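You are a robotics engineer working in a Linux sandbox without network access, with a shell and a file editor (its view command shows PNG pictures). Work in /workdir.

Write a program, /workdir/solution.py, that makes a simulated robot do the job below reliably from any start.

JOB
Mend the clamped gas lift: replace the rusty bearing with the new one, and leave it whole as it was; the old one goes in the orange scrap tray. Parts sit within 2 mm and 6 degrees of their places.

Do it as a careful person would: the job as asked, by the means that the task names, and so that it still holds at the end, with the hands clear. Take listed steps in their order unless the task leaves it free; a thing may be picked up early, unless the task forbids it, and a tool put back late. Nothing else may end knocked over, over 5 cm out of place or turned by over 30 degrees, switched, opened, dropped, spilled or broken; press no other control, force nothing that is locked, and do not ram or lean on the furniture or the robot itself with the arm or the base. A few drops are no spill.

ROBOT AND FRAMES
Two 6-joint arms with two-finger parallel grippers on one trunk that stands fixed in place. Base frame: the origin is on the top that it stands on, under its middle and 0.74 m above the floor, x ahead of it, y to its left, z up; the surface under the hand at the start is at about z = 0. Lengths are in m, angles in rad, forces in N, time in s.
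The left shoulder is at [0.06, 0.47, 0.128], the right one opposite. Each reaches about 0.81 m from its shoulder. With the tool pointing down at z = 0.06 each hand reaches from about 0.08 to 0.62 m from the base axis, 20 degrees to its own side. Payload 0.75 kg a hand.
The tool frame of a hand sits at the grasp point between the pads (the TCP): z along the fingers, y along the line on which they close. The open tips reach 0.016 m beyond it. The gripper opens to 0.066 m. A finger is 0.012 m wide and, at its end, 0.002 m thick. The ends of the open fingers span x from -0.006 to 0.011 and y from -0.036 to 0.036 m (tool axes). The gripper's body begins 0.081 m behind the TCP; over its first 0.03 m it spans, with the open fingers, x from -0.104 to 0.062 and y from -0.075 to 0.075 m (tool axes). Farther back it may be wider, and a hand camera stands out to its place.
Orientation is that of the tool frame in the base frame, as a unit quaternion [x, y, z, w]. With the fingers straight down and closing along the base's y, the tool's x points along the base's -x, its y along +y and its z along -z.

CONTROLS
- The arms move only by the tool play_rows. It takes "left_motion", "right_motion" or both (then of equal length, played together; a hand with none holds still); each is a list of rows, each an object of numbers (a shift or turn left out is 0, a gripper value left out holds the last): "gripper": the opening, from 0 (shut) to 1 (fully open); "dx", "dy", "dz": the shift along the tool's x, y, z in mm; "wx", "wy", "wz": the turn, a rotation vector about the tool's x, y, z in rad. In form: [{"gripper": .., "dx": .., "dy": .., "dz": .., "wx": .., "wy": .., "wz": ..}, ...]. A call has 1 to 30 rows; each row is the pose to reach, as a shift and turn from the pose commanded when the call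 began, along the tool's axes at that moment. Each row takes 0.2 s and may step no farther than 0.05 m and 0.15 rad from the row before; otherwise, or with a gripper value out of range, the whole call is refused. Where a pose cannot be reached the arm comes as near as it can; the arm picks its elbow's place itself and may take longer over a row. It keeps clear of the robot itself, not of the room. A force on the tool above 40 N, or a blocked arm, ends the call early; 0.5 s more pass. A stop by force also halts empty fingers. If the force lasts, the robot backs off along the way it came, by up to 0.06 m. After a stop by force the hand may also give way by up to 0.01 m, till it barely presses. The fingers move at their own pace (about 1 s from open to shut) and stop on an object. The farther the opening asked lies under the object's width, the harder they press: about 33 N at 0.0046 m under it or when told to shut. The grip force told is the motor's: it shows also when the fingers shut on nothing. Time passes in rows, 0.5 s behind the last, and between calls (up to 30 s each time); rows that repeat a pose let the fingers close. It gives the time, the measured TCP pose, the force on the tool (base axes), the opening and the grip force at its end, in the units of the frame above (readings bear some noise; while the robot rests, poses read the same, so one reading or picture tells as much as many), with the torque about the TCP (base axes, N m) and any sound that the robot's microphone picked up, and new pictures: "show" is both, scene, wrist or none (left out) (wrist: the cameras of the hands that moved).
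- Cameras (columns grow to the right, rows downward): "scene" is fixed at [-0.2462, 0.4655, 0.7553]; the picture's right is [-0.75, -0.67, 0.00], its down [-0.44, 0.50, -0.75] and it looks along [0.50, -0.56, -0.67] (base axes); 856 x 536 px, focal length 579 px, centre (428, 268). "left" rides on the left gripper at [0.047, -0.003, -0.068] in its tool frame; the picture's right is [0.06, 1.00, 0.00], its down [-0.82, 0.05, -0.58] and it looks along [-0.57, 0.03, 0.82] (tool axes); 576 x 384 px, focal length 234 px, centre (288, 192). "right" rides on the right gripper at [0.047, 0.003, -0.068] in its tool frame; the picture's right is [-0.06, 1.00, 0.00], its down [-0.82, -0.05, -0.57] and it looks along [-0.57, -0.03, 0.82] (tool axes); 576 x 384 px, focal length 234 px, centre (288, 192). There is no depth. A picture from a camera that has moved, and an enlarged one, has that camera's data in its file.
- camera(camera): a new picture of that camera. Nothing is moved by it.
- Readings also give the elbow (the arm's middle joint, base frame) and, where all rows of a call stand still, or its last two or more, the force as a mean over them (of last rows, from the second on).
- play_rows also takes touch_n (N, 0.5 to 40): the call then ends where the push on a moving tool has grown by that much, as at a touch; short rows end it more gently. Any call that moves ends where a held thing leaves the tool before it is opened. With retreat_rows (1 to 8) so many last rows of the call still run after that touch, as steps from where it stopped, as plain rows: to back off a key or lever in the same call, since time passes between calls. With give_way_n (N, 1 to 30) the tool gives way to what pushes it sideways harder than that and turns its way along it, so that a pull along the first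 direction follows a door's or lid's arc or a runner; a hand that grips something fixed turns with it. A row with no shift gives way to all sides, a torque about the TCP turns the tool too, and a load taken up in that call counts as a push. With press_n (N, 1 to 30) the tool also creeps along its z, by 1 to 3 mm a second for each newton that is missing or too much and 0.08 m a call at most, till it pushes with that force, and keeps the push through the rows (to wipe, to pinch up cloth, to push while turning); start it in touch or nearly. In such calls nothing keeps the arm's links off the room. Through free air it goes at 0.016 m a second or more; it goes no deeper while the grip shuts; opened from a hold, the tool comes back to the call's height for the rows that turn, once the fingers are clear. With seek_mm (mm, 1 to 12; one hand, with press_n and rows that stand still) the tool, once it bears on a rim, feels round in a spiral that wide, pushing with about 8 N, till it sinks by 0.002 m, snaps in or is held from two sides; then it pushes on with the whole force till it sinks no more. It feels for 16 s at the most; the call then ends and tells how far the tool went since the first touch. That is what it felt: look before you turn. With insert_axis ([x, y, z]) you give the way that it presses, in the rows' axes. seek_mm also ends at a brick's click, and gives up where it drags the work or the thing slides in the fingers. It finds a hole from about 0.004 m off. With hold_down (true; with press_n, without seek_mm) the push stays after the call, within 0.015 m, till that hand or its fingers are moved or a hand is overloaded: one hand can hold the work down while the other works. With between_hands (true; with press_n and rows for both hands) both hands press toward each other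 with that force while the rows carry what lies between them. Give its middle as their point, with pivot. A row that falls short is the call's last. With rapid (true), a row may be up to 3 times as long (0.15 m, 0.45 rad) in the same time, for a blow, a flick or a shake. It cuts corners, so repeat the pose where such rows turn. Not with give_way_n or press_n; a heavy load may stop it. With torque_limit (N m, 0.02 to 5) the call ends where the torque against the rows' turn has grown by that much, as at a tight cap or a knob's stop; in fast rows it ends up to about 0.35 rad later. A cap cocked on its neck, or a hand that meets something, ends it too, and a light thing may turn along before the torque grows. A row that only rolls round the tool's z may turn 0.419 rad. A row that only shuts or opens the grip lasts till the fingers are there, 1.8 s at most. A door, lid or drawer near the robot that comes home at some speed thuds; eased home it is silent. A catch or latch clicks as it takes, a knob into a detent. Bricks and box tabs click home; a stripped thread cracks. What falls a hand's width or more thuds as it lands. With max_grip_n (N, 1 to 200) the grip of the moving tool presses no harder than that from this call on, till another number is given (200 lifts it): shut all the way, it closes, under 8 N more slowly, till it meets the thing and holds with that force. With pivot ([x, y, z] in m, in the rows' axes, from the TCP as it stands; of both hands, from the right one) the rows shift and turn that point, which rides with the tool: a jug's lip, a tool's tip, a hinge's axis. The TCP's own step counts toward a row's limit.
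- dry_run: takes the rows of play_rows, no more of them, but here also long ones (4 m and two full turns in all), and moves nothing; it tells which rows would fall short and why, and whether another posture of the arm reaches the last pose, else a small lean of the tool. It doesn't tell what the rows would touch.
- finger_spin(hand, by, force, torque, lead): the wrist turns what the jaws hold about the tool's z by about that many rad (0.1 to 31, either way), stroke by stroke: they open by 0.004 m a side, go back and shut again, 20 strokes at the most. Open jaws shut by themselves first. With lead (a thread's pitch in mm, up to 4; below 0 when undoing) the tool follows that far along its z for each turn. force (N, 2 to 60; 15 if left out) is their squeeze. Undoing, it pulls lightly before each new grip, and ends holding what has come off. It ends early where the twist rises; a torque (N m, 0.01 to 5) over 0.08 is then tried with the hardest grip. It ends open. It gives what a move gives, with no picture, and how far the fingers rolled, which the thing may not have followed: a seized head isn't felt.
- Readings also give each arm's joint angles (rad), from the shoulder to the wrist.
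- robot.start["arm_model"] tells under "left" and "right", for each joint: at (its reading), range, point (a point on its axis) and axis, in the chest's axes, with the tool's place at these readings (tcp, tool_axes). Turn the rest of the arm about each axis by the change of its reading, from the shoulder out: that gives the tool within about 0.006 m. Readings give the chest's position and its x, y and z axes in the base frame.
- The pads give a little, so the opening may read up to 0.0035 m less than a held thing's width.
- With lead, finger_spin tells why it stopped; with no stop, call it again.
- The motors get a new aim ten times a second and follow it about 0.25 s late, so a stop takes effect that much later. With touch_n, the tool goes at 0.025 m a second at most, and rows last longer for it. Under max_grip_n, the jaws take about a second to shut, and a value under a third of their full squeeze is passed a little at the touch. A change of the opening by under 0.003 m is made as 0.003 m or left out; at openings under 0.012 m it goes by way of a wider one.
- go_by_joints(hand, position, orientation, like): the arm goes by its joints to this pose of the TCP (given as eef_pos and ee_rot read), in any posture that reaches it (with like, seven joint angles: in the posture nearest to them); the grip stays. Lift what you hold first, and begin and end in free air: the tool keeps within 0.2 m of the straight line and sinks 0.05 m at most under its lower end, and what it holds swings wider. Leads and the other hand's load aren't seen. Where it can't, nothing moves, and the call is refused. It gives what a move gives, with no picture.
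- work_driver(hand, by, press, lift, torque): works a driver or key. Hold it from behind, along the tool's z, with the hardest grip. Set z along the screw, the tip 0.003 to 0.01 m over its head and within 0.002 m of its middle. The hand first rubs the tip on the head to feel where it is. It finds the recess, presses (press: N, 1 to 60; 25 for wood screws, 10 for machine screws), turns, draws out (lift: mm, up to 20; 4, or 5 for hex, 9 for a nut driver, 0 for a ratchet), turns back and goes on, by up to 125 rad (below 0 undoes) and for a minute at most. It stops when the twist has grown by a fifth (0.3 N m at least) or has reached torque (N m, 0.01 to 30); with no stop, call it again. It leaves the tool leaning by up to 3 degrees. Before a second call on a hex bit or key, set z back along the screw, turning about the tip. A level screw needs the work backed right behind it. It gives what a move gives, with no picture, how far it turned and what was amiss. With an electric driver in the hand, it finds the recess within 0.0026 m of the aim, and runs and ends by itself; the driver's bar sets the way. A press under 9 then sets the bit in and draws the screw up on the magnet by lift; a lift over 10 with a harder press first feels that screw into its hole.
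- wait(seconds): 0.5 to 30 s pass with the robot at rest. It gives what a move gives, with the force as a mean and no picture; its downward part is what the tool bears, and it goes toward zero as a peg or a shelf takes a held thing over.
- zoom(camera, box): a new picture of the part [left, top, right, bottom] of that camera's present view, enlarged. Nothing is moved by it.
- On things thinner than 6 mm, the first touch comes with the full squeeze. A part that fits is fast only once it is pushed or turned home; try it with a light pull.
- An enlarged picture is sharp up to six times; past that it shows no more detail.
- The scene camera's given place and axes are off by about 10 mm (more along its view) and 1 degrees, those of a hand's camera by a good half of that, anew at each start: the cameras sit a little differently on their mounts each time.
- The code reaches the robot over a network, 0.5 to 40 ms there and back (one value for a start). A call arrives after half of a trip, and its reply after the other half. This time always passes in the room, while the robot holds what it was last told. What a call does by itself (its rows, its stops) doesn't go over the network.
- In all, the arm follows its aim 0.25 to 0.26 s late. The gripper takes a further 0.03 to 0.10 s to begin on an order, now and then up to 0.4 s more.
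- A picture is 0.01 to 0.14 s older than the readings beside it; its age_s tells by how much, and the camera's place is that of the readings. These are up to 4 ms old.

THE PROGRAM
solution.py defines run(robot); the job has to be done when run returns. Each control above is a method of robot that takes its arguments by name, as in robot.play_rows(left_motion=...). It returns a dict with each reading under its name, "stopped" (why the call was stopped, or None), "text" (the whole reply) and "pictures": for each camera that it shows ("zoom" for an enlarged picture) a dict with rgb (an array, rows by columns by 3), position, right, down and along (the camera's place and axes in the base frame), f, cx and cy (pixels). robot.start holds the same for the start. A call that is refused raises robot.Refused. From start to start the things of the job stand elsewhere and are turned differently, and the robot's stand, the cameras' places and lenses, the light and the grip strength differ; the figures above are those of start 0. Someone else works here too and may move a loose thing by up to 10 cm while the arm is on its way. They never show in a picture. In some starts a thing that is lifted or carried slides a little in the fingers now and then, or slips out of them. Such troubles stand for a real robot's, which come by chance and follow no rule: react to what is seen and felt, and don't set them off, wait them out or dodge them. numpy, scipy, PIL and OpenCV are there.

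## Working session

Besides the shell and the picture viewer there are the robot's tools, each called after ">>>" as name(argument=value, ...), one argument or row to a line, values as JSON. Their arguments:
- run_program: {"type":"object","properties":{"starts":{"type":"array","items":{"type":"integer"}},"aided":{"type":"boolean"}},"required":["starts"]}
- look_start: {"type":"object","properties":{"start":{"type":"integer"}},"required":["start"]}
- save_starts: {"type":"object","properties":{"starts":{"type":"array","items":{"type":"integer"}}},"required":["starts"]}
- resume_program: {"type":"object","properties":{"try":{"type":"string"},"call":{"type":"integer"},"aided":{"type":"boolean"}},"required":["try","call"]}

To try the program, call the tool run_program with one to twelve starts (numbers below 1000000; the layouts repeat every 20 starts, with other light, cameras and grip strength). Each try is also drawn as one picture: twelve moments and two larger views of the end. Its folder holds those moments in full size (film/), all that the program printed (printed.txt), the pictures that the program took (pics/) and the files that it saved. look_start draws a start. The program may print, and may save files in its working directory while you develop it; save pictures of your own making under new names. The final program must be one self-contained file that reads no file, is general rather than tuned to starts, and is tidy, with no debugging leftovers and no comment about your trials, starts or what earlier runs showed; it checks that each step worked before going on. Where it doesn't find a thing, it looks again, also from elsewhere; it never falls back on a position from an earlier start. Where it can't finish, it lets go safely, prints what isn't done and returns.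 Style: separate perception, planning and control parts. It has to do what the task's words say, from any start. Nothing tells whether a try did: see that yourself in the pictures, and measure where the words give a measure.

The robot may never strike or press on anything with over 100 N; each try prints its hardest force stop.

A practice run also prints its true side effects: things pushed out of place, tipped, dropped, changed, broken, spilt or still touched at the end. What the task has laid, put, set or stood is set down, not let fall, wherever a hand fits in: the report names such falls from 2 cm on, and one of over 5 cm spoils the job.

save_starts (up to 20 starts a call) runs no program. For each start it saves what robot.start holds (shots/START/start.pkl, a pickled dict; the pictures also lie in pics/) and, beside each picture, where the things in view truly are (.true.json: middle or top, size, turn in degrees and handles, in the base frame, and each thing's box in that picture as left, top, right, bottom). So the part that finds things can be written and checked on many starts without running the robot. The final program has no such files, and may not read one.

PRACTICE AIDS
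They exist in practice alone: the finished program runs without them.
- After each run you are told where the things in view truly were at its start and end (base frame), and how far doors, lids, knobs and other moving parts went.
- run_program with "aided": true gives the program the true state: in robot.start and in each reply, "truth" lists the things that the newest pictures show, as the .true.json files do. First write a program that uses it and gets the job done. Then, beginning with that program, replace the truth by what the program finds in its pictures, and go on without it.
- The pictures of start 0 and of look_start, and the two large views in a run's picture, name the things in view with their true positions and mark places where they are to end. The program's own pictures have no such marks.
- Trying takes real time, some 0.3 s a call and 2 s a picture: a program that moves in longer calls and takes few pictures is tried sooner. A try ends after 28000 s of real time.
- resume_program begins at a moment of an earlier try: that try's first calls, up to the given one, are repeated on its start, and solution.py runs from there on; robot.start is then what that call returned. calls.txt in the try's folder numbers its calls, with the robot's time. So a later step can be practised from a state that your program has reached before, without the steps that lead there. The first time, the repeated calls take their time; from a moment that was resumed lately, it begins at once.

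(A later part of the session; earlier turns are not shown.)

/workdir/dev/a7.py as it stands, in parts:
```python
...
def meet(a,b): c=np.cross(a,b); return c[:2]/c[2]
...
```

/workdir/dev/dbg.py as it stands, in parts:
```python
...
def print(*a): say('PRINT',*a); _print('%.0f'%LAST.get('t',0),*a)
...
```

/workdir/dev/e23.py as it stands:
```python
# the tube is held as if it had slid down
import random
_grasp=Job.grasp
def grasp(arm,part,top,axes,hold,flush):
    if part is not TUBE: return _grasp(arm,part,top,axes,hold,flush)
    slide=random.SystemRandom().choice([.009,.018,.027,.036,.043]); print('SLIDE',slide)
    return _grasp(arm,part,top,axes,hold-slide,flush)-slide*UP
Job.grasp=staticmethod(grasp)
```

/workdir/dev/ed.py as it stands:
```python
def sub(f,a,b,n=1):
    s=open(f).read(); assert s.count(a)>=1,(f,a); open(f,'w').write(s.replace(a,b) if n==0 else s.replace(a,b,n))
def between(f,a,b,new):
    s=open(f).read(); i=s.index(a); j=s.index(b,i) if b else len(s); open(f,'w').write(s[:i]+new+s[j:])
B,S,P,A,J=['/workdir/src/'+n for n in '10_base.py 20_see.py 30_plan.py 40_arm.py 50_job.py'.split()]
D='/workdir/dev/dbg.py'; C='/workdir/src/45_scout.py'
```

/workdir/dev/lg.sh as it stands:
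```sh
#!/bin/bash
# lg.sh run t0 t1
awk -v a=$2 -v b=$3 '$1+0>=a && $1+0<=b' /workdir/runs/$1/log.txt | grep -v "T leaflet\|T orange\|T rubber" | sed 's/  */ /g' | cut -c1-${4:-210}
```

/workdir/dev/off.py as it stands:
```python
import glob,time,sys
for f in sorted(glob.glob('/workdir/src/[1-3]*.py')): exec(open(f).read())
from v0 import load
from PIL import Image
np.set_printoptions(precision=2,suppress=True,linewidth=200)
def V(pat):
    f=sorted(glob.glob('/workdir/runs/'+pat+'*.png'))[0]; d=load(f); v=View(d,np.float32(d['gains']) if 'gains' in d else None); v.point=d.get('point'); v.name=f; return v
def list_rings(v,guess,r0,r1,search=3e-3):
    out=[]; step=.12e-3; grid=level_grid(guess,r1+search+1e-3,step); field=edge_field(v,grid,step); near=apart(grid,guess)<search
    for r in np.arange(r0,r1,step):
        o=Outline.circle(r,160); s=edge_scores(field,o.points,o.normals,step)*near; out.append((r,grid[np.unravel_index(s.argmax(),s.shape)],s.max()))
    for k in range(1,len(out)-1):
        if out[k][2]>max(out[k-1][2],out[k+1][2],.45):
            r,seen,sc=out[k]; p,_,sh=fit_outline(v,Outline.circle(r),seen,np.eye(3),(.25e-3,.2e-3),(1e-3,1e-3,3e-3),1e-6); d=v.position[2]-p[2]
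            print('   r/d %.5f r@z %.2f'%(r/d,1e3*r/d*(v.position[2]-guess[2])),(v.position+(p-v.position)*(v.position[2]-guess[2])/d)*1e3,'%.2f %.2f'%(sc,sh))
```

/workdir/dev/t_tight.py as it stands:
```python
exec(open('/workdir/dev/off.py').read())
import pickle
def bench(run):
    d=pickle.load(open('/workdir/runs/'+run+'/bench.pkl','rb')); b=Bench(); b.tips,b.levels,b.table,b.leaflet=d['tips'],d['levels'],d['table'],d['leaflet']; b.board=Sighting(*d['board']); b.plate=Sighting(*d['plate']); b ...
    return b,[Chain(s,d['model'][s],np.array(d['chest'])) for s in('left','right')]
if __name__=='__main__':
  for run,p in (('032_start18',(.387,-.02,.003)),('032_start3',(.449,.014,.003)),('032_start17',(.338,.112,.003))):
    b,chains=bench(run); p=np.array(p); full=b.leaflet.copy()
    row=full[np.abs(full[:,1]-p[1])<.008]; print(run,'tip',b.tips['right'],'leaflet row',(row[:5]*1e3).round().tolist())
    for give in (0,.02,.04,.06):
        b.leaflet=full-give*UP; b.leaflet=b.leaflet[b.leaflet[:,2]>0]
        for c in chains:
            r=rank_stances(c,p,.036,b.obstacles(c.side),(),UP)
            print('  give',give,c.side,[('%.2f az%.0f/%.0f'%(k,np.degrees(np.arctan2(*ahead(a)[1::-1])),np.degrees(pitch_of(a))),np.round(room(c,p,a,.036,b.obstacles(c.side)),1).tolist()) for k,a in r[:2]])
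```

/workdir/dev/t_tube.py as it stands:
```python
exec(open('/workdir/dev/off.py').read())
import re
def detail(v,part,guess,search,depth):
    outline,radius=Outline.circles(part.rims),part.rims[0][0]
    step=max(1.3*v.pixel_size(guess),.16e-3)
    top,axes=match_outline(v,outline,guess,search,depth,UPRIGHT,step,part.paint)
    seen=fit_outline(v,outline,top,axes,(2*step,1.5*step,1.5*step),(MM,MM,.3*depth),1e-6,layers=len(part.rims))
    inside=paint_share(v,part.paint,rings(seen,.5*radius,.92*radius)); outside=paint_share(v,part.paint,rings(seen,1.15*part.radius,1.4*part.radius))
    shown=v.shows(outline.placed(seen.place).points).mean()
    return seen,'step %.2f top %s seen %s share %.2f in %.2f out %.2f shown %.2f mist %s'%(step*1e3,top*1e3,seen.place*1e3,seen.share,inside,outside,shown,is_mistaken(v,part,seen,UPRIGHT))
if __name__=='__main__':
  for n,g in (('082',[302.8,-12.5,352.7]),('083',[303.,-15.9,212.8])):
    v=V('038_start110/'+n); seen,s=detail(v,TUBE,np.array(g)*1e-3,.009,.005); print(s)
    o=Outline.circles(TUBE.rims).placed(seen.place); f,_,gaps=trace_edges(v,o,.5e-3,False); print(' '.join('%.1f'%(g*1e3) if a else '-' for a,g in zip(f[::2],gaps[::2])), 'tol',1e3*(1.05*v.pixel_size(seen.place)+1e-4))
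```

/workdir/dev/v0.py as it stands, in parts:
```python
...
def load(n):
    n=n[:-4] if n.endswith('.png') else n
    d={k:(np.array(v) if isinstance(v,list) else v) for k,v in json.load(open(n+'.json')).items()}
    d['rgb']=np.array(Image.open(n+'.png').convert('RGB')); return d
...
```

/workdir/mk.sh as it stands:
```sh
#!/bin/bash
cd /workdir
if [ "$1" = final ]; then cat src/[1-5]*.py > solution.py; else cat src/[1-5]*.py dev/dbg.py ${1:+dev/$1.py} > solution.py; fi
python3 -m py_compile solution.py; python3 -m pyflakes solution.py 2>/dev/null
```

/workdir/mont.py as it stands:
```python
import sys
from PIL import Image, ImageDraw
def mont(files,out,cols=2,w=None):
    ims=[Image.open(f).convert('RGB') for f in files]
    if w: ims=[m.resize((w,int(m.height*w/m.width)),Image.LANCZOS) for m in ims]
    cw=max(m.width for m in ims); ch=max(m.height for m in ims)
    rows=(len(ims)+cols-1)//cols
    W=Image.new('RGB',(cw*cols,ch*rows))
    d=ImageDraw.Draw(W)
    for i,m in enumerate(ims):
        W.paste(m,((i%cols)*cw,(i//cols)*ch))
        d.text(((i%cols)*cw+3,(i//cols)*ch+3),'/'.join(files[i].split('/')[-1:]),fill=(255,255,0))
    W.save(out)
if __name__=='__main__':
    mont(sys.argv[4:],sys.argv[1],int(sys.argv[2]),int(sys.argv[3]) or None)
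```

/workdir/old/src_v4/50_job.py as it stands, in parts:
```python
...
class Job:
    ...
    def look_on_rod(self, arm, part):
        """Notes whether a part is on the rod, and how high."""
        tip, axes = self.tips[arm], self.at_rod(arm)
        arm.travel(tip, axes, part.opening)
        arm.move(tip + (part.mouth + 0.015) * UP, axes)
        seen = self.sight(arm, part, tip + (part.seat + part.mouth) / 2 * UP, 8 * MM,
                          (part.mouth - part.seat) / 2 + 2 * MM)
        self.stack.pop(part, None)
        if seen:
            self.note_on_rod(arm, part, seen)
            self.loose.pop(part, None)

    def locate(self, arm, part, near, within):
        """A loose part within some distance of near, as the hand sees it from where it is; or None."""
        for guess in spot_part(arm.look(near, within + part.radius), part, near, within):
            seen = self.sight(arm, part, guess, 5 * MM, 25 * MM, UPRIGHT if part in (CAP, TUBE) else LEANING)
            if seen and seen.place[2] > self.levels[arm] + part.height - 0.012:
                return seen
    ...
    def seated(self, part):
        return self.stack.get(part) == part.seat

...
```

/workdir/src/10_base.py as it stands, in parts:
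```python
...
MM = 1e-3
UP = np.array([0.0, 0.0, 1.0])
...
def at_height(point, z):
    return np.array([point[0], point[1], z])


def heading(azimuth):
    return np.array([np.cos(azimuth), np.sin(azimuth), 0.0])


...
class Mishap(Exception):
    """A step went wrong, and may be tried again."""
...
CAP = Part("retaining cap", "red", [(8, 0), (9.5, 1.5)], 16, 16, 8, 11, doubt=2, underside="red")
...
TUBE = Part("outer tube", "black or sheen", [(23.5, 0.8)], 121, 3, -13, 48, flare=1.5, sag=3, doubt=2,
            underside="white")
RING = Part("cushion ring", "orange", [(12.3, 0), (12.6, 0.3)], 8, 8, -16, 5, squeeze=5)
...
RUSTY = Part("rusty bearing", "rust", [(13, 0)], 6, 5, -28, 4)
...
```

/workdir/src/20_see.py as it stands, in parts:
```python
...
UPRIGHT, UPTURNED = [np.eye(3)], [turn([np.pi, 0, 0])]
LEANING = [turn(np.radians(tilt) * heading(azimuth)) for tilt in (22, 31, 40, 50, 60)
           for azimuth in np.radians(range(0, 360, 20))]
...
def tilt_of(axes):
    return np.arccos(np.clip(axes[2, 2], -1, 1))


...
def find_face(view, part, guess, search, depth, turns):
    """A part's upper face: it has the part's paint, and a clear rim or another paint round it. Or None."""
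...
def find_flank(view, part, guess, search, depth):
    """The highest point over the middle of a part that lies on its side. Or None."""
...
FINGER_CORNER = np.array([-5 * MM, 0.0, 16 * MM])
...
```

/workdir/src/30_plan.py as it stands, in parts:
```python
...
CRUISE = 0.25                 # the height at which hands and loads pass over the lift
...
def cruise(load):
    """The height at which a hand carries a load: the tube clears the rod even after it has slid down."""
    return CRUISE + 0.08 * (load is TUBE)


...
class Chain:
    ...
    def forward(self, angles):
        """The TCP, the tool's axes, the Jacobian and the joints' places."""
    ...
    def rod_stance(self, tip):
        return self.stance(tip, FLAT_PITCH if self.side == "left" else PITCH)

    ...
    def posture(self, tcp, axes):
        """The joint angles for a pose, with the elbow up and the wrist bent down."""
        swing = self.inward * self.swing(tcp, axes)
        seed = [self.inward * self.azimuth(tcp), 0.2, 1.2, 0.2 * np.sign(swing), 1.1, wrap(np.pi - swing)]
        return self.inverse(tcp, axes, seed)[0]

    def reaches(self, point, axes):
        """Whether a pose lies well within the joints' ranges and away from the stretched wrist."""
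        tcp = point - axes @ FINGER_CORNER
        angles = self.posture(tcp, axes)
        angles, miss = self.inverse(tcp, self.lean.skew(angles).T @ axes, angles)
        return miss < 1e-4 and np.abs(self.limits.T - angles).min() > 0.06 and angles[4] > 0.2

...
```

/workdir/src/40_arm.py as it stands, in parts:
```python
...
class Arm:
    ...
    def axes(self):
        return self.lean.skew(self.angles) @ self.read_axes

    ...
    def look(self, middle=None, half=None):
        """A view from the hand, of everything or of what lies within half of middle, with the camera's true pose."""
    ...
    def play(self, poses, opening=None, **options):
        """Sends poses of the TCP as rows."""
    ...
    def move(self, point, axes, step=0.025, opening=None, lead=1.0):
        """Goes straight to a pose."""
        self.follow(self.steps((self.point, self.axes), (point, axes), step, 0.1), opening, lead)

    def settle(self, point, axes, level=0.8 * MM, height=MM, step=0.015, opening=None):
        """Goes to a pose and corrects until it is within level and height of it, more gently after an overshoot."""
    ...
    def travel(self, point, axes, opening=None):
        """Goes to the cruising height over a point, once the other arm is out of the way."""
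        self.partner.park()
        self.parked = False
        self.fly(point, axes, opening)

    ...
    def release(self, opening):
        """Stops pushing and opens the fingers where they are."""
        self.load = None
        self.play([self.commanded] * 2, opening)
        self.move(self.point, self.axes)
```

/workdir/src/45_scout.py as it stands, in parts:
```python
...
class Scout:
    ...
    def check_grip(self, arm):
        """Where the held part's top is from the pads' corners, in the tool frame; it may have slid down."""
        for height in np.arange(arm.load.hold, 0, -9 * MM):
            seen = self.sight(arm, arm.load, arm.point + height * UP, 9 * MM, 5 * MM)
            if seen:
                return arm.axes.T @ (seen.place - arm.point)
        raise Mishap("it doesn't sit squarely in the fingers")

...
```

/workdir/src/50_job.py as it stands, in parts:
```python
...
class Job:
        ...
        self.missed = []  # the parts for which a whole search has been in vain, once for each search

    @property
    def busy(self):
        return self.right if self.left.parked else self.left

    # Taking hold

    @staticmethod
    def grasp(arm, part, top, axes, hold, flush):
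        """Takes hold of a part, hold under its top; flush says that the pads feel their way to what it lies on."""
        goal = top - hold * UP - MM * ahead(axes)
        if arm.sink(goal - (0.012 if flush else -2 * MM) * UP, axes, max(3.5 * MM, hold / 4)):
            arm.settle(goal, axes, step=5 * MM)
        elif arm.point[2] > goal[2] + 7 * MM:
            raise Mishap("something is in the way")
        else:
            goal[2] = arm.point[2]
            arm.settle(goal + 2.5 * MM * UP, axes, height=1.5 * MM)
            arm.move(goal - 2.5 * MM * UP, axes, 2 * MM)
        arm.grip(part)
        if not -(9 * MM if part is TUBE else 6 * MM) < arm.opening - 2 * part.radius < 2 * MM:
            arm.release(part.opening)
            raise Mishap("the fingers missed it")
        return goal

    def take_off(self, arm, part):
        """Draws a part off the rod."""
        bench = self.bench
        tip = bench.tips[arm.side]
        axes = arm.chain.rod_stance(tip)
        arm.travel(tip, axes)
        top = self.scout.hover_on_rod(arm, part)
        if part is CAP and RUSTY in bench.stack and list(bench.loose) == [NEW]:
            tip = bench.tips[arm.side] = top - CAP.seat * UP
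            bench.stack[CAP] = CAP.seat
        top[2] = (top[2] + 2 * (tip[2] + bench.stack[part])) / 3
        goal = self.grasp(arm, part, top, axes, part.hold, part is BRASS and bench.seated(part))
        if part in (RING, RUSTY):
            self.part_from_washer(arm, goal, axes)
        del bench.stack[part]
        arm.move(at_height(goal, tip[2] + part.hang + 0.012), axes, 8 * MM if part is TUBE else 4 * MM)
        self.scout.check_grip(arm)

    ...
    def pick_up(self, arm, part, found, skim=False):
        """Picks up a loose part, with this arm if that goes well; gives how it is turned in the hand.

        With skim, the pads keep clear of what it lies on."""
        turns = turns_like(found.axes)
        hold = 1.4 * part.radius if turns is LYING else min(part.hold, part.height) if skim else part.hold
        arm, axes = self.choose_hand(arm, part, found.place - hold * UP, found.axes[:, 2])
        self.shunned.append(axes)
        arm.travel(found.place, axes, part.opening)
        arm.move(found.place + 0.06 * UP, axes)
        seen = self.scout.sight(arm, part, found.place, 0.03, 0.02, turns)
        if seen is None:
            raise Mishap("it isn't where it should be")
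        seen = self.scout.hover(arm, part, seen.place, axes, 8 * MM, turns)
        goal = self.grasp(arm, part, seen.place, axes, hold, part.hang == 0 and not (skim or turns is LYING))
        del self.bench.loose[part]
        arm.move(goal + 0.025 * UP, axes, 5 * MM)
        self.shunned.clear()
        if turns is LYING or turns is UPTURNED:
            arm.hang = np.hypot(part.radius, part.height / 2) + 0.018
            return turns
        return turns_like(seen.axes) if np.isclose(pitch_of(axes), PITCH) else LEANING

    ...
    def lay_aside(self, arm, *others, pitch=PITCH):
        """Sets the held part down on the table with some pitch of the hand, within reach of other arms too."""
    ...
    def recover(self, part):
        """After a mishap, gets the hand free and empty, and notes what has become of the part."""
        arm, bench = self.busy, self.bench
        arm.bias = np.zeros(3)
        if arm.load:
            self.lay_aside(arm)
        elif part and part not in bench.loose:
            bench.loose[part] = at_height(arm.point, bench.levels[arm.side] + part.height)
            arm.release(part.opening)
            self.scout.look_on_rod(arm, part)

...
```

View /workdir/m.png

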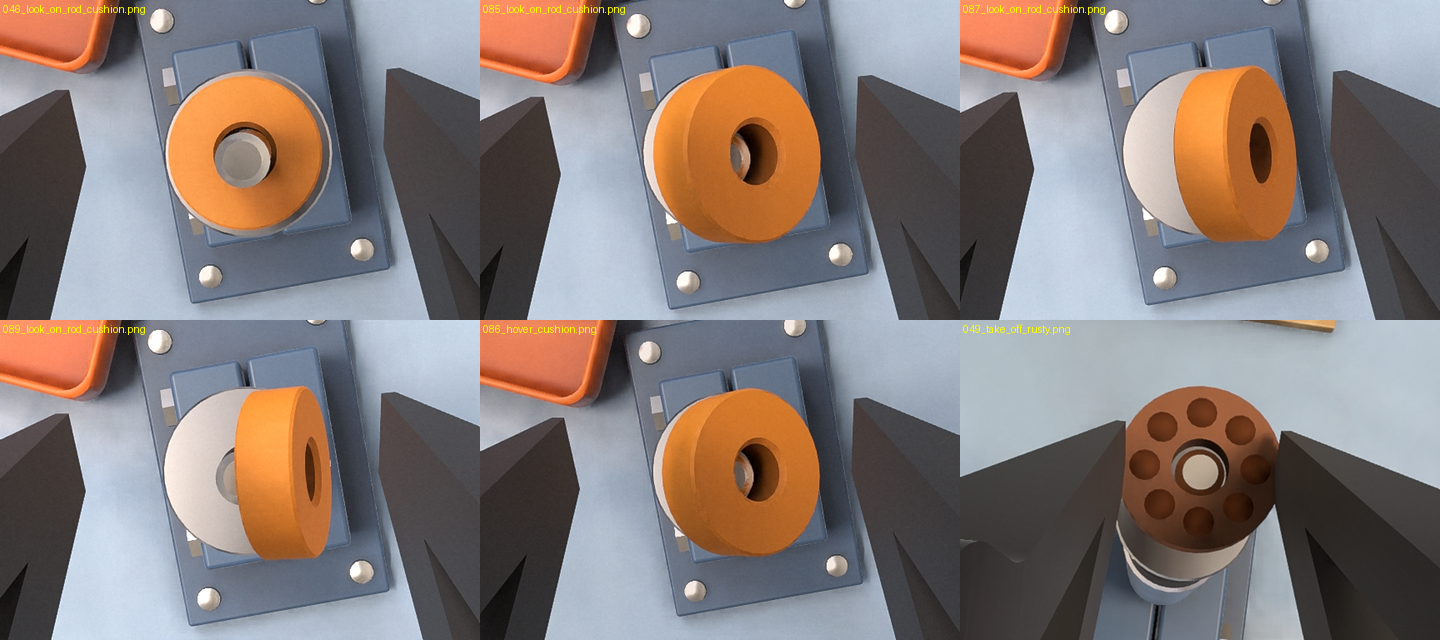

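```bash
cd /workdir/dev; cat > t_perch.py <<'E'
exec(open('/workdir/dev/t_tube.py').read().split("\nif __name__")[0])
sh=lambda s: s and '%s tilt %.0f az %.0f sh %.2f'%(np.round(s.place*1e3,1),np.degrees(tilt_of(s.axes)),np.degrees(np.arctan2(s.axes[1,2],s.axes[0,2])),s.share)
for n in '085 087 089 091 093 097'.split():
    v=V('050_start436/'+n); g=np.array([297.5,-50.9,205.3])*1e-3; t=time.time()
    print(n,sh(find_face(v,RING,g,.008,.014,UPRIGHT)),'|',sh(find_face(v,RING,g,.008,.014,LEANING)),'|',sh(find_flank(v,RING,g,.012,.014)),'%.1fs'%(time.time()-t))
print(detail(V('050_start444/049'),RUSTY,np.array([297.7,-48.1,212.7])*1e-3,.009,.005)[1])
E
python3 t_perch.py; grep "T cushion" ../runs/050_start436/log.txt | tail -12 | cut -c1-80 | awk '{print $1,$6,$7,$8,$10}' | tr '\n' ';'; cat > /tmp/r.py <<'E'
exec(open('/workdir/dev/t_tight.py').read().split("\nif __name__")[0])
b,ch=bench('050_start440'); c=ch[1]; tip=b.tips['right']; print(c.limits.T)
for z in (.3,.31,.32,.33,.335,.34,.35):
    a=c.rod_stance(tip); p=at_height(tip,z); q=c.posture(p-a@FINGER_CORNER,a); print(z,q,c.reaches(p,a),np.linalg.norm(c.forward(q)[3][4]-c.forward(q)[3][1]))
E
python3 /tmp/r.py
```

```text
085 [300.3 -50.8 212.3] tilt 0 az 131 sh 0.86 | [300.6 -50.6 214.4] tilt 26 az -6 sh 0.80 | None 21.6s
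087 [298.6 -50.2 207.7] tilt 0 az -45 sh 0.70 | None | None 21.1s
089 [298.3 -50.3 204.1] tilt 0 az 116 sh 0.82 | [298.9 -50.2 208.2] tilt 23 az 31 sh 0.76 | [300.9 -51.3 217.5] tilt 90 az -12 sh 0.65 21.2s
091 [298.  -50.2 203.6] tilt 0 az 115 sh 0.83 | [298.2 -50.2 204. ] tilt 14 az 37 sh 0.84 | [305.5 -51.6 209.3] tilt 90 az -10 sh 0.93 21.6s
093 [298.1 -50.1 203.8] tilt 0 az -59 sh 0.81 | [299.3 -49.7 211.1] tilt 21 az 73 sh 0.83 | [305.6 -51.5 209.5] tilt 90 az -10 sh 0.93 21.0s
097 [297.7 -50.5 204.1] tilt 0 az -73 sh 0.83 | [298.3 -50.4 206.7] tilt 20 az 33 sh 0.80 | [305.2 -52.  209.4] tilt 90 az -10 sh 1.00 19.5s
step 0.17 top [298.38 -49.29 212.7 ] seen [298.37 -49.18 213.5 ] share 0.61 in 0.87 out 0.00 shown 1.00 mist False
655.4    ;677.9 [0.308, -0.052, 0.195] 90;679.0 [0.308, -0.05, 0.195] 90;684.7    ;703.4 [0.308, -0.05, 0.194] 90;704.7 [0.308, -0.051, 0.195] 90;710.5    ;736.5    ;755.8 [0.308, -0.051, 0.194] 89;762.7    ;781.3 [0.308, -0.051, 0.194] 90;782.4 [0.308, -0.051, 0.195] 90;Traceback (most recent call last):
  File "/tmp/r.py", line 1, in <module>
    exec(open('/workdir/dev/t_tight.py').read().split("\nif __name__")[0])
    ~~~~^^^^^^^^^^^^^^^^^^^^^^^^^^^^^^^^^^^^^^^^^^^^^^^^^^^^^^^^^^^^^^^^^^
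  File "<string>", line 1, in <module>
  File "<string>", line 3, in <module>
ModuleNotFoundError: No module named 'v0'
```

```bash
cd /workdir/dev; cp /tmp/r.py t_r.py; python3 t_r.py; grep -h "out of reach" ../runs/0{38,48,49,50}*/log.txt | cut -c1-200
```

```text
[[-3.05 -1.82  0.03 -3.05 -1.83 -3.05]
 [ 3.05  1.22  3.11  3.05  2.2   3.05]]
0.3 [1.13 0.4  0.81 0.21 1.46 2.74] True 0.5777455347562225
0.31 [1.13 0.42 0.74 0.21 1.5  2.75] True 0.5840529446318768
0.32 [1.13 0.45 0.65 0.21 1.56 2.76] True 0.5904613473683051
0.33 [1.13 0.49 0.54 0.21 1.63 2.78] True 0.596970701350154
0.335 [1.13 0.52 0.47 0.21 1.67 2.79] True 0.6002600603542638
0.34 [1.13 0.56 0.37 0.21 1.72 2.8 ] True 0.6035737835345358
0.35 [1.13 0.6  0.27 0.21 1.78 2.81] False 0.6055260530388593
 176.5 #122    !! play_rows {'right hand out of reach, approached as far as the arm can': 'row 2 (row 2: the arm is stretched; short by 0.003 m and 0.0 rad)'}
```

```bash
cd /workdir; python3 - <<'E'
import sys; sys.path.insert(0,'/workdir/dev')
from ed import *
sub(P,"""the tube clears the rod even after it has slid down.\"\"\"
    return CRUISE + 0.08 * (load is TUBE)""","""the tube clears the rod even if it slides down a little.\"\"\"
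    return CRUISE + 0.06 * (load is TUBE)""")
sub(P,"and away from the stretched wrist.","and away from the stretched elbow and wrist.")
sub(P,"> 0.06 and angles[4] > 0.2","> 0.06 and angles[2] > 0.65 and angles[4] > 0.2")
sub(P,"""        self.loose.pop(part, None)

    def obstacles""","""        self.loose.pop(part, None)

    def note_held(self, part):
        self.stack.pop(part, None)
        self.loose.pop(part, None)

    def obstacles""")
between(J,"    @staticmethod\n    def grasp","        goal = top - hold","""    def grasp(self, arm, part, top, axes, hold, flush):
        \"\"\"Takes hold of a part, hold under its top; flush says that the pads feel their way to what it lies on.

        One that hangs on the rod over its seat may be askew, so there the pads take whatever width they meet.\"\"\"
""")
sub(J,"""        if not -(9 * MM if part is TUBE else 6 * MM) < arm.opening - 2 * part.radius < 2 * MM:
            arm.release(part.opening)
            raise Mishap("the fingers missed it")
""","""        askew = part in self.bench.stack and not self.bench.seated(part)
        least = 2 * MM if askew else 2 * part.radius - (9 * MM if part is TUBE else 6 * MM)
        if not least < arm.opening < 2 * part.radius + 2 * MM:
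            arm.release(part.opening)
            raise Mishap("the fingers missed it")
        self.bench.note_held(part)
""")
sub(J,"""        del bench.stack[part]
""","")
sub(J,"""        del self.bench.loose[part]
        arm.move(goal + 0.025""","""        arm.move(goal + 0.025""")
sub(J,"""        if arm.load:
            self.lay_aside(arm)
        elif part""","""        if arm.load:
            arm.hang = max(arm.hang, 2 * arm.load.radius)
            self.lay_aside(arm)
        elif part""")
E
sed -n '/def grasp/,/def choose_hand/p' src/50_job.py; sed -i 's/^def grasp(arm,/def grasp(s,arm,/; s/_grasp(arm,/_grasp(s,arm,/g; s/staticmethod(grasp)/grasp/' dev/e23.py
```

```text
    def grasp(self, arm, part, top, axes, hold, flush):
        """Takes hold of a part, hold under its top; flush says that the pads feel their way to what it lies on.

        One that hangs on the rod over its seat may be askew, so there the pads take whatever width they meet."""
        goal = top - hold * UP - MM * ahead(axes)
        if arm.sink(goal - (0.012 if flush else -2 * MM) * UP, axes, max(3.5 * MM, hold / 4)):
            arm.settle(goal, axes, step=5 * MM)
        elif arm.point[2] > goal[2] + 7 * MM:
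            raise Mishap("something is in the way")
        else:
            goal[2] = arm.point[2]
            arm.settle(goal + 2.5 * MM * UP, axes, height=1.5 * MM)
            arm.move(goal - 2.5 * MM * UP, axes, 2 * MM)
        arm.grip(part)
        askew = part in self.bench.stack and not self.bench.seated(part)
        least = 2 * MM if askew else 2 * part.radius - (9 * MM if part is TUBE else 6 * MM)
        if not least < arm.opening < 2 * part.radius + 2 * MM:
            arm.release(part.opening)
            raise Mishap("the fingers missed it")
        self.bench.note_held(part)
        return goal

    def take_off(self, arm, part):
        """Draws a part off the rod."""
        bench = self.bench
        tip = bench.tips[arm.side]
        axes = arm.chain.rod_stance(tip)
        arm.travel(tip, axes)
        top = self.scout.hover_on_rod(arm, part)
        if part is CAP and RUSTY in bench.stack and list(bench.loose) == [NEW]:
            tip = bench.tips[arm.side] = top - CAP.seat * UP
            bench.stack[CAP] = CAP.seat
        top[2] = (top[2] + 2 * (tip[2] + bench.stack[part])) / 3
        goal = self.grasp(arm, part, top, axes, part.hold, part is BRASS and bench.seated(part))
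        if part in (RING, RUSTY):
            self.part_from_washer(arm, goal, axes)
        arm.move(at_height(goal, tip[2] + part.hang + 0.012), axes, 8 * MM if part is TUBE else 4 * MM)
        self.scout.check_grip(arm)

    def part_from_washer(self, arm, seat, axes):
        """Lifts the held part to the rod's end, and puts it back if the washer under it has come along."""
        part = arm.load
        arm.move(seat + (4 * MM - part.seat) * UP, axes, 4 * MM)
        top = arm.point + arm.axes @ self.scout.check_grip(arm)
        if shows_washer_under(arm.look(top, 0.02), part, top):
            arm.sink(seat, axes, 7 * MM)
            arm.release(part.opening)
            raise Mishap("the washer clings to it")

    def choose_hand(self, arm, part, point, normal):
```

```bash
cd /workdir; cat > dev/e24.py <<'E'
# parts are dropped just over the rod's tip
import random
ATTEMPTS=24; RND=random.SystemRandom(); LEFT={}
_thread=Job.thread
def thread(s,arm):
    part=arm.load
    if part is TUBE or LEFT.setdefault(part,3 if part is RING else 2 if part is not CAP else 1)==0: return _thread(s,arm)
    LEFT[part]-=1; tip=s.bench.tips[arm.side]; axes=arm.chain.rod_stance(tip); arm.travel(tip,axes)
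    held=axes@s.scout.check_grip(arm); off=RND.uniform(1.5,3.5)*MM*heading(RND.uniform(0,6.3))
    arm.settle(tip+off+(part.height+RND.uniform(3,25)*MM)*UP-held,axes,MM,3*MM)
    arm.load=None; arm.play([arm.commanded]*3,part.opening); arm.look(tip,.03); raise Mishap('DROPPED')
Job.thread=thread
_mount=Job.mount
def mount(s,part):
    _mount(s,part)
    if LEFT.get(part): s.take_off(s.right,part); s.thread(s.right)
Job.mount=mount
E
./mk.sh e24
```

```text
(no output)
```

>>> run_program(
  starts=[444,446,447,448,449,460],
  aided=true,
)

```text
start 444: the program ran to its end; ended at 2869 s after 1938 calls; force stops 0; side effects: none; picture: runs/051_start444/film.png
truly, at the start (base frame, m): new bearing middle [0.255, -0.21, 0.022], turned -90.0 degrees; outer tube middle [0.3, -0.05, 0.133], turned -90.0 degrees; brass washer middle [0.3, -0.05, 0.196], turned -90.0 degrees; retaining cap middle [0.3, -0.05, 0.207], turned -90.0 degrees; orange scrap tray top [0.184, 0.046, 0.004], turned -64.0 degrees; orange scrap tray middle [0.184, 0.046, 0.014], turned -64.0 degrees
truly, at the end (base frame, m): outer tube middle [0.3, -0.05, 0.133], turned -98.0 degrees; brass washer middle [0.496, -0.165, 0.012], turned -5.0 degrees; retaining cap middle [0.418, -0.472, 0.008], turned -159.0 degrees; rusty bearing middle [0.17, 0.027, 0.008], turned -96.0 degrees; orange scrap tray top [0.171, 0.032, 0.004], turned -65.0 degrees
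438 Trying to put on the new bearing: DROPPED
548 Trying to put on the new bearing: DROPPED
737 Trying to put on the thrust washer: DROPPED
844 Trying to put on the thrust washer: DROPPED
962 Trying to put on the cushion ring: DROPPED
1184 Trying to put on the cushion ring: the hand doesn't get to its place
1981 Trying to put on the cushion ring: DROPPED
2115 Trying to put on the cushion ring: DROPPED
2313 Trying to put on the brass washer: DROPPED
2360 Trying to put on the brass washer: DROPPED
2537 Trying to put on the brass washer: it isn't on the table
2733 Trying to put on the brass washer: it isn't on the table
2869 Stopped: the brass washer can't be found. Not done: put on the brass washer, put on the retaining cap, withdraw the hands.
2869 END cpu 810

start 446: the program ran to its end; ended at 997 s after 759 calls; force stops 0; side effects: none; picture: runs/051_start446/film.png
truly, at the start (base frame, m): new bearing middle [0.283, -0.155, 0.01], turned -91.0 degrees; outer tube middle [0.3, 0.0, 0.133], turned -90.0 degrees; brass washer middle [0.3, 0.0, 0.196], turned -90.0 degrees; retaining cap middle [0.3, 0.0, 0.207], turned -90.0 degrees; orange scrap tray top [0.285, 0.257, 0.004], turned -117.0 degrees; orange scrap tray middle [0.285, 0.257, 0.014], turned -117.0 degrees
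truly, at the end (base frame, m): rubber bumper middle [0.3, 0.0, 0.135], turned -90.0 degrees; thrust washer middle [0.3, 0.0, 0.171], turned -83.0 degrees; new bearing middle [0.3, 0.0, 0.176], turned 45.0 degrees; thrust washer middle [0.664, -0.161, 0.002], turned -153.0 degrees; cushion ring middle [0.378, -0.492, 0.004], turned -143.0 degrees; outer tube middle [0.548, -0.409, 0.061], turned -148.0 degrees; brass washer middle [0.388, -0.419, 0.002], turned -132.0 degrees; retaining cap middle [0.419, -0.46, 0.008], turned -152.0 degrees; rusty bearing middle [0.286, 0.251, 0.008], turned -61.0 degrees; orange scrap tray top [0.287, 0.256, 0.004], turned -117.0 degrees; orange scrap tray middle [0.287, 0.256, 0.014], turned -117.0 degrees; leaflet middle [0.553, 0.12, 0.133], turned -101.0 degrees
453 Trying to put on the new bearing: DROPPED
492 Trying to put on the new bearing: DROPPED
611 Trying to put on the thrust washer: DROPPED
664 Trying to put on the thrust washer: DROPPED
711 Trying to put on the thrust washer: it has slipped out of the fingers
819 Trying to put on the thrust washer: no hand reaches it
823 Trying to put on the thrust washer: no hand reaches it
828 Trying to put on the thrust washer: no hand reaches it
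832 Trying to put on the thrust washer: no hand reaches it
837 Trying to put on the thrust washer: no hand reaches it
842 Trying to put on the thrust washer: no hand reaches it
846 Trying to put on the thrust washer: no hand reaches it
856 Trying to put on the thrust washer: no hand reaches it
860 Trying to put on the thrust washer: no hand reaches it
894 Trying to put on the thrust washer: no hand reaches it
898 Trying to put on the thrust washer: no hand reaches it
908 Trying to put on the thrust washer: no hand reaches it
912 Trying to put on the thrust washer: no hand reaches it
917 Trying to put on the thrust washer: no hand reaches it
921 Trying to put on the thrust washer: no hand reaches it
948 Trying to put on the thrust washer: no hand reaches it
952 Trying to put on the thrust washer: no hand reaches it
957 Trying to put on the thrust washer: no hand reaches it
983 Trying to put on the thrust washer: no hand reaches it
987 Trying to put on the thrust washer: no hand reaches it
992 Trying to put on the thrust washer: no hand reaches it
997 Stopped: 24 attempts have failed. Not done: put on the thrust washer, put on the cushion ring, put on the outer tube, put on the brass washer, put on the retaining cap, withdraw the hands.
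997 END cpu 219

start 447: the program ran to its end; ended at 3130 s after 1913 calls; force stops 0; side effects: none; picture: runs/051_start447/film.png
truly, at the start (base frame, m): new bearing middle [0.229, -0.306, 0.01], turned -103.0 degrees; outer tube middle [0.25, -0.1, 0.133], turned -90.0 degrees; brass washer middle [0.25, -0.1, 0.196], turned -90.0 degrees; retaining cap middle [0.25, -0.1, 0.207], turned -90.0 degrees; orange scrap tray top [0.203, 0.033, 0.004], turned -97.0 degrees
truly, at the end (base frame, m): rubber bumper middle [0.25, -0.1, 0.135], turned -90.0 degrees; thrust washer middle [0.25, -0.1, 0.171], turned -102.0 degrees; new bearing middle [0.25, -0.1, 0.176], turned -83.0 degrees; thrust washer middle [0.219, -0.139, 0.021], turned 82.0 degrees; cushion ring middle [0.375, -0.485, 0.004], turned -139.0 degrees; outer tube middle [0.547, -0.403, 0.061], turned -150.0 degrees; brass washer middle [0.384, -0.414, 0.002], turned -129.0 degrees; retaining cap middle [0.416, -0.455, 0.008], turned -153.0 degrees; rusty bearing middle [0.204, 0.027, 0.008], turned -94.0 degrees; orange scrap tray top [0.204, 0.03, 0.004], turned -97.0 degrees
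146 Trying to take off the brass washer: it has slipped out of the fingers
314 Trying to take off the cushion ring: the washer clings to it
528 Trying to put on the new bearing: DROPPED
601 Trying to put on the new bearing: it has slipped out of the fingers
650 Trying to put on the new bearing: DROPPED
822 Trying to put on the thrust washer: it has slipped out of the fingers
874 Trying to put on the thrust washer: DROPPED
1057 Trying to put on the thrust washer: it isn't where it should be
1411 Trying to put on the thrust washer: it isn't where it should be
1981 Trying to put on the thrust washer: it isn't on the table
2584 Trying to put on the thrust washer: it isn't on the table
3130 Stopped: the thrust washer can't be found. Not done: put on the thrust washer, put on the cushion ring, put on the outer tube, put on the brass washer, put on the retaining cap, withdraw the hands.
3130 END cpu 1643

start 448: the program ran to its end; ended at 4654 s after 3090 calls; force stops 1, the hardest at 40 N; side effects: gl cushion on the floor; picture: runs/051_start448/film.png
truly, at the start (base frame, m): new bearing middle [0.228, -0.312, 0.01], turned -87.0 degrees; outer tube middle [0.25, -0.1, 0.133], turned -90.0 degrees; brass washer middle [0.25, -0.1, 0.196], turned -90.0 degrees; retaining cap middle [0.25, -0.1, 0.207], turned -90.0 degrees; orange scrap tray top [0.279, 0.156, 0.004], turned -102.0 degrees; leaflet middle [0.5, -0.134, 0.133], turned -81.0 degrees
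truly, at the end (base frame, m): rubber bumper middle [0.25, -0.1, 0.135], turned -90.0 degrees; thrust washer middle [0.25, -0.1, 0.171], turned -93.0 degrees; new bearing middle [0.25, -0.1, 0.177], turned -134.0 degrees; thrust washer middle [0.25, -0.1, 0.182], turned 151.0 degrees; outer tube middle [0.549, -0.43, 0.061], turned -156.0 degrees; brass washer middle [0.426, -0.504, 0.002], turned -167.0 degrees; retaining cap middle [0.425, -0.454, 0.008], turned -154.0 degrees; rusty bearing middle [0.322, 0.134, 0.008], turned -84.0 degrees; orange scrap tray top [0.289, 0.142, 0.004], turned -104.0 degrees; leaflet middle [0.5, -0.134, 0.133], turned -81.0 degrees; orange scrap tray middle [0.289, 0.142, 0.014], turned -104.0 degrees
307 Trying to take off the thrust washer: it has slipped out of the fingers
473 Trying to put on the new bearing: DROPPED
568 Trying to put on the new bearing: DROPPED
641 Trying to put on the thrust washer: it isn't where it should be
686 Trying to put on the thrust washer: DROPPED
730 Trying to put on the thrust washer: something is in the way
947 Trying to put on the thrust washer: DROPPED
986 Trying to put on the thrust washer: the fingers missed it
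1082 Trying to put on the cushion ring: DROPPED
1516 Trying to put on the cushion ring: it has slipped out of the fingers
1676 Trying to put on the cushion ring: it has slipped out of the fingers
1807 Trying to put on the cushion ring: the hand doesn't get to its place
2012 Trying to put on the cushion ring: the fingers missed it
2193 Trying to put on the cushion ring: it isn't where it should be
2271 Trying to put on the cushion ring: it isn't where it should be
2389 Trying to put on the cushion ring: it isn't where it should be
2506 Trying to put on the cushion ring: it isn't where it should be
2609 Trying to put on the cushion ring: it isn't where it should be
2758 Trying to put on the cushion ring: it isn't where it should be
2828 Trying to put on the cushion ring: it isn't where it should be
2946 Trying to put on the cushion ring: it isn't where it should be
3124 Trying to put on the cushion ring: it isn't where it should be
3314 Trying to put on the cushion ring: it isn't where it should be
3776 Trying to put on the cushion ring: DROPPED
3847 Trying to put on the cushion ring: it isn't where it should be
3977 Trying to put on the cushion ring: it isn't where it should be
4088 Trying to put on the cushion ring: stopped in row 6 (left hand): the force on the tool passed its limit at 40 N (the readings are from after the stop); the commanded pose is now the measured one
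4164 Trying to put on the cushion ring: it isn't where it should be
4259 Trying to put on the cushion ring: it isn't where it should be
4366 Trying to put on the cushion ring: the hand doesn't get to its place
4552 Trying to put on the cushion ring: it isn't where it should be
4643 Trying to put on the cushion ring: it isn't where it should be
4654 Stopped: 24 attempts have failed. Not done: put on the cushion ring, put on the outer tube, put on the brass washer, put on the retaining cap, withdraw the hands.
4654 END cpu 2104

start 449: the program ran to its end; ended at 4035 s after 2532 calls; force stops 1, the hardest at 55 N; side effects: gl clip on the floor; picture: runs/051_start449/film.png
truly, at the start (base frame, m): new bearing middle [0.207, -0.285, 0.01], turned -85.0 degrees; outer tube middle [0.25, -0.1, 0.133], turned -90.0 degrees; brass washer middle [0.25, -0.1, 0.196], turned -90.0 degrees; retaining cap middle [0.25, -0.1, 0.207], turned -90.0 degrees; orange scrap tray top [0.202, 0.073, 0.004], turned -118.0 degrees; leaflet middle [0.427, -0.147, 0.133], turned -88.0 degrees
truly, at the end (base frame, m): outer tube middle [0.25, -0.101, 0.133], turned -97.0 degrees; brass washer middle [0.25, -0.1, 0.196], turned -78.0 degrees; rusty bearing middle [0.222, 0.105, 0.008], turned -89.0 degrees; orange scrap tray top [0.221, 0.11, 0.004], turned -116.0 degrees; leaflet middle [0.447, -0.141, 0.133], turned -86.0 degrees
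410 Trying to put on the new bearing: DROPPED
467 Trying to put on the new bearing: DROPPED
603 Trying to put on the thrust washer: DROPPED
679 Trying to put on the thrust washer: DROPPED
719 Trying to put on the thrust washer: something is in the way
768 Trying to put on the thrust washer: something is in the way
808 Trying to put on the thrust washer: something is in the way
853 Trying to put on the thrust washer: the hand doesn't get to its place
922 Trying to put on the thrust washer: it has slipped out of the fingers
984 Trying to put on the thrust washer: it has slipped out of the fingers
1106 Trying to put on the cushion ring: DROPPED
1175 Trying to put on the cushion ring: the fingers missed it
1245 Trying to put on the cushion ring: the fingers missed it
1318 Trying to put on the cushion ring: the fingers missed it
1381 Trying to put on the cushion ring: the hand doesn't get to its place
1961 Trying to put on the cushion ring: it isn't where it should be
2401 Trying to put on the cushion ring: something is in the way
2420 Trying to put on the cushion ring: something is in the way
2441 Trying to put on the cushion ring: something is in the way
2472 Trying to put on the cushion ring: the fingers missed it
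2557 Trying to put on the cushion ring: something is in the way
2603 Trying to put on the cushion ring: DROPPED
2638 Trying to put on the cushion ring: DROPPED
2813 Trying to put on the brass washer: DROPPED
2865 Trying to put on the brass washer: DROPPED
2912 Trying to put on the brass washer: the fingers missed it
2967 Trying to put on the brass washer: the fingers missed it
3002 Trying to put on the brass washer: stopped in row 9 (right hand): the force on the tool passed its limit at 55 N (the readings are from after the stop); the commanded pose is now the measured one
3056 Trying to put on the brass washer: it has slipped out of the fingers
3114 Trying to put on the brass washer: it has slipped out of the fingers
3253 Trying to put on the retaining cap: DROPPED
3379 Trying to put on the retaining cap: the fingers missed it
3490 Trying to put on the retaining cap: it isn't where it should be
3605 Trying to put on the retaining cap: it isn't where it should be
3751 Trying to put on the retaining cap: it isn't on the table
3892 Trying to put on the retaining cap: it isn't on the table
4035 Stopped: the retaining cap can't be found. Not done: put on the retaining cap, withdraw the hands.
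4035 END cpu 886

start 460: the program ran to its end; ended at 774 s after 553 calls; force stops 0; side effects: none; picture: runs/051_start460/film.png
truly, at the start (base frame, m): new bearing middle [0.23, -0.131, 0.01], turned -106.0 degrees; outer tube middle [0.25, 0.05, 0.133], turned -90.0 degrees; brass washer middle [0.25, 0.05, 0.196], turned -90.0 degrees; retaining cap middle [0.25, 0.05, 0.207], turned -90.0 degrees; orange scrap tray top [0.119, 0.151, 0.004], turned -100.0 degrees; orange scrap tray middle [0.119, 0.151, 0.014], turned -100.0 degrees; leaflet middle [0.475, -0.024, 0.133], turned -74.0 degrees
truly, at the end (base frame, m): new bearing middle [0.23, -0.131, 0.01], turned -106.0 degrees; outer tube middle [0.249, 0.05, 0.133], turned -87.0 degrees; brass washer middle [0.297, 0.062, 0.007], turned -2.0 degrees; retaining cap middle [0.414, -0.463, 0.008], turned -158.0 degrees; orange scrap tray top [0.119, 0.151, 0.004], turned -100.0 degrees
131 Trying to take off the brass washer: it has slipped out of the fingers
160 Trying to take off the brass washer: the hand doesn't get to its place
178 Trying to take off the brass washer: the hand doesn't get to its place
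196 Trying to take off the brass washer: the hand doesn't get to its place
215 Trying to take off the brass washer: the hand doesn't get to its place
233 Trying to take off the brass washer: the hand doesn't get to its place
251 Trying to take off the brass washer: the hand doesn't get to its place
269 Trying to take off the brass washer: the hand doesn't get to its place
302 Trying to take off the brass washer: something is in the way
330 Trying to take off the brass washer: the hand doesn't get to its place
361 Trying to take off the brass washer: the hand doesn't get to its place
379 Trying to take off the brass washer: the hand doesn't get to its place
411 Trying to take off the brass washer: something is in the way
439 Trying to take off the brass washer: the hand doesn't get to its place
469 Trying to take off the brass washer: the hand doesn't get to its place
502 Trying to take off the brass washer: something is in the way
543 Trying to take off the brass washer: something is in the way
583 Trying to take off the brass washer: the hand doesn't get to its place
602 Trying to take off the brass washer: the hand doesn't get to its place
633 Trying to take off the brass washer: something is in the way
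675 Trying to take off the brass washer: the hand doesn't get to its place
693 Trying to take off the brass washer: the hand doesn't get to its place
727 Trying to take off the brass washer: something is in the way
767 Trying to take off the brass washer: something is in the way
774 Stopped: 24 attempts have failed. Not done: take off the brass washer, take off the outer tube, take off the cushion ring, take off the thrust washer, put the rusty bearing into the tray, put on the new bearing, put on the thrust washer, put on the cushion ring, put on the outer tube, put on the brass washer, put on the retaining cap, withdraw the hands.
774 END cpu 47
```

```bash
cd /workdir; dev/lg.sh 051_start460 128 180 300 | grep -v "pic \|T new\|T outer\|T ret\|seated" | head -42
```

```text
 130.5 #100 !! play_rows {'stopped': 'stopped in row 9 (right hand): the held thing left the tool; the commanded pose is now the measured one', 'heard': 'thud'}
 130.5 #100 T brass washer [0.297, 0.062, 0.007] tilt 25
 131.3 #101 PRINT Trying to take off the brass washer: it has slipped out of the fingers
 131.3 #101 RECOVER brass washer
 134.1 #103 LOOK_ON_ROD right brass washer
 137.0 #106 T cushion ring [0.25, 0.05, 0.187] tilt 1
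 137.0 #106 find_part brass washer [253.2 40.7 197.8] 0.008 0.009 -> None
 137.0 #106 REMOVE brass washer
 137.0 #106 FETCH right brass washer
 137.0 #106 SEARCH right brass washer
 137.0 #106 LOOK_OVER right brass washer [253.5 38.5 -1. ]
 138.6 #107 LOCATE right brass washer [253.5 38.5 -1. ] 0.250
 138.6 #108 spot_part -> [[298.6, 52.2, -1.0]]
 138.6 #109 find_part brass washer [298.6 52.2 -1. ] 0.005 0.025 -> <[298.5 51.6 3.2] tilt 25.5 sh 0.72>
 138.6 #110 find_part brass washer [296.3 51.7 19. ] 0.006 0.015 -> None
 138.6 #110 locate -> <[298.5 51.6 3.2] tilt 25.5 sh 0.72>
 143.1 #111 LOCATE right brass washer [253.5 38.5 -1. ] 0.250
 143.1 #112 spot_part -> [[298.6, 52.1, -1.0]]
 143.1 #113 find_part brass washer [298.6 52.1 -1. ] 0.005 0.025 -> <[299. 52.1 0.2] tilt 27.1 sh 0.82>
 143.1 #114 find_part brass washer [296.3 51.7 19. ] 0.006 0.015 -> None
 143.1 #114 locate -> <[299. 52.1 0.2] tilt 27.1 sh 0.82>
 143.1 #114 look_over -> <[299. 52.1 0.2] tilt 27.1 sh 0.82>
 143.1 #114 search -> <[299. 52.1 0.2] tilt 27.1 sh 0.82>
 143.1 #114 PICK_UP right brass washer <[299. 52.1 0.2] tilt 27.1 sh 0.82>
 143.1 #115 best_stance right [299. 52.1 -3.8] 0.033 [453.9 29.5 890.6] -> 5.837 az105/40
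 143.1 #116 best_stance left [299. 52.1 -3.8] 0.033 [453.9 29.5 890.6] -> 6.936 az-105/30
 150.7 #118 T cushion ring [0.25, 0.05, 0.187] tilt 0
 150.7 #119 find_part brass washer [299. 52.1 0.2] 0.030 0.020 -> <[300.1 54.1 3.7] tilt 0.0 sh 0.94>
 150.7 #119 HOVER right brass washer [300.1 54.1 3.7] az105/40 0.008
 160.1 #127 settle 8 [[-4.3 6.4 -41.0] [-5.3 2.6 0.7 F0] [-5.5 2.3 0.5 F-1] [-4.9 2.9 1.5 F-3] [-5.0 3.3 1.8 F-3] [-6.8 2.6 1.9 F-2] [-6.4 2.8 1.9 F-3] [-7.3 2.4 0.3 F-2] [-7.6 1.8 -0.0 F-4]] bias [-12. 10.3 3.5]
 160.1 #127 PRINT Trying to take off the brass washer: the hand doesn't get to its place
 160.1 #127 RECOVER brass washer
 160.1 #127 REMOVE brass washer
 160.1 #127 FETCH right brass washer
 160.1 #127 SEARCH right brass washer
 160.1 #127 LOOK_OVER right brass washer [299. 52.1 0.2]
 163.2 #128 LOCATE right brass washer [299. 52.1 0.2] 0.250
 163.2 #129 spot_part -> az151/21
 163.2 #130 find_part brass washer [297.7 52.1 -1. ] 0.005 0.025 -> <[297.6 52.9 -5.3] tilt 0.0 sh 0.94>
 163.2 #130 locate -> <[297.6 52.9 -5.3] tilt 0.0 sh 0.94>
 163.2 #130 look_over -> <[297.6 52.9 -5.3] tilt 0.0 sh 0.94>
 163.2 #130 search -> <[297.6 52.9 -5.3] tilt 0.0 sh 0.94>
```

```bash
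cd /workdir; grep "best_stance\|PRINT" runs/051_start460/log.txt | sed -n '3,40p' | awk '{ if ($3=="PRINT") print "  ",$NF; else printf "%s %s %s | ",$4,$(NF-1),$NF}'; F=$(ls runs/051_start460/*hover_brass*.png | sed -n '2p;9p;10p'; ls runs/051_start460/*pick_up*.png | sed -n '1p;8p;9p'); python3 mont.py m.png 3 480 $F
```

```text
right 5.837 az105/40 | left 6.936 az-105/30 |    place
right 5.875 az101/40 | left 7.052 az-115/30 |    place
right 6.504 az101/40 | left 6.913 az-115/30 |    place
right 6.868 az106/40 | left 7.038 az-115/30 |    place
right 7.442 az101/40 | left 7.000 az-115/30 |    place
right 7.891 az101/40 | left 7.042 az-115/30 |    place
right 8.327 az106/40 | left 7.069 az-115/30 |    place
right 8.974 az101/40 | left 6.957 az-115/30 |    way
right 8.930 az101/40 | left 7.507 az-115/30 |    place
right 9.187 az116/40 | left 7.476 az-115/30 |    place
right 9.419 az101/40 | left 7.511 az-115/30 |    place
right 9.764 az116/40 | left 7.550 az-115/30 |    way
right 9.914 az101/40 | left 8.051 az-115/30 | 
```

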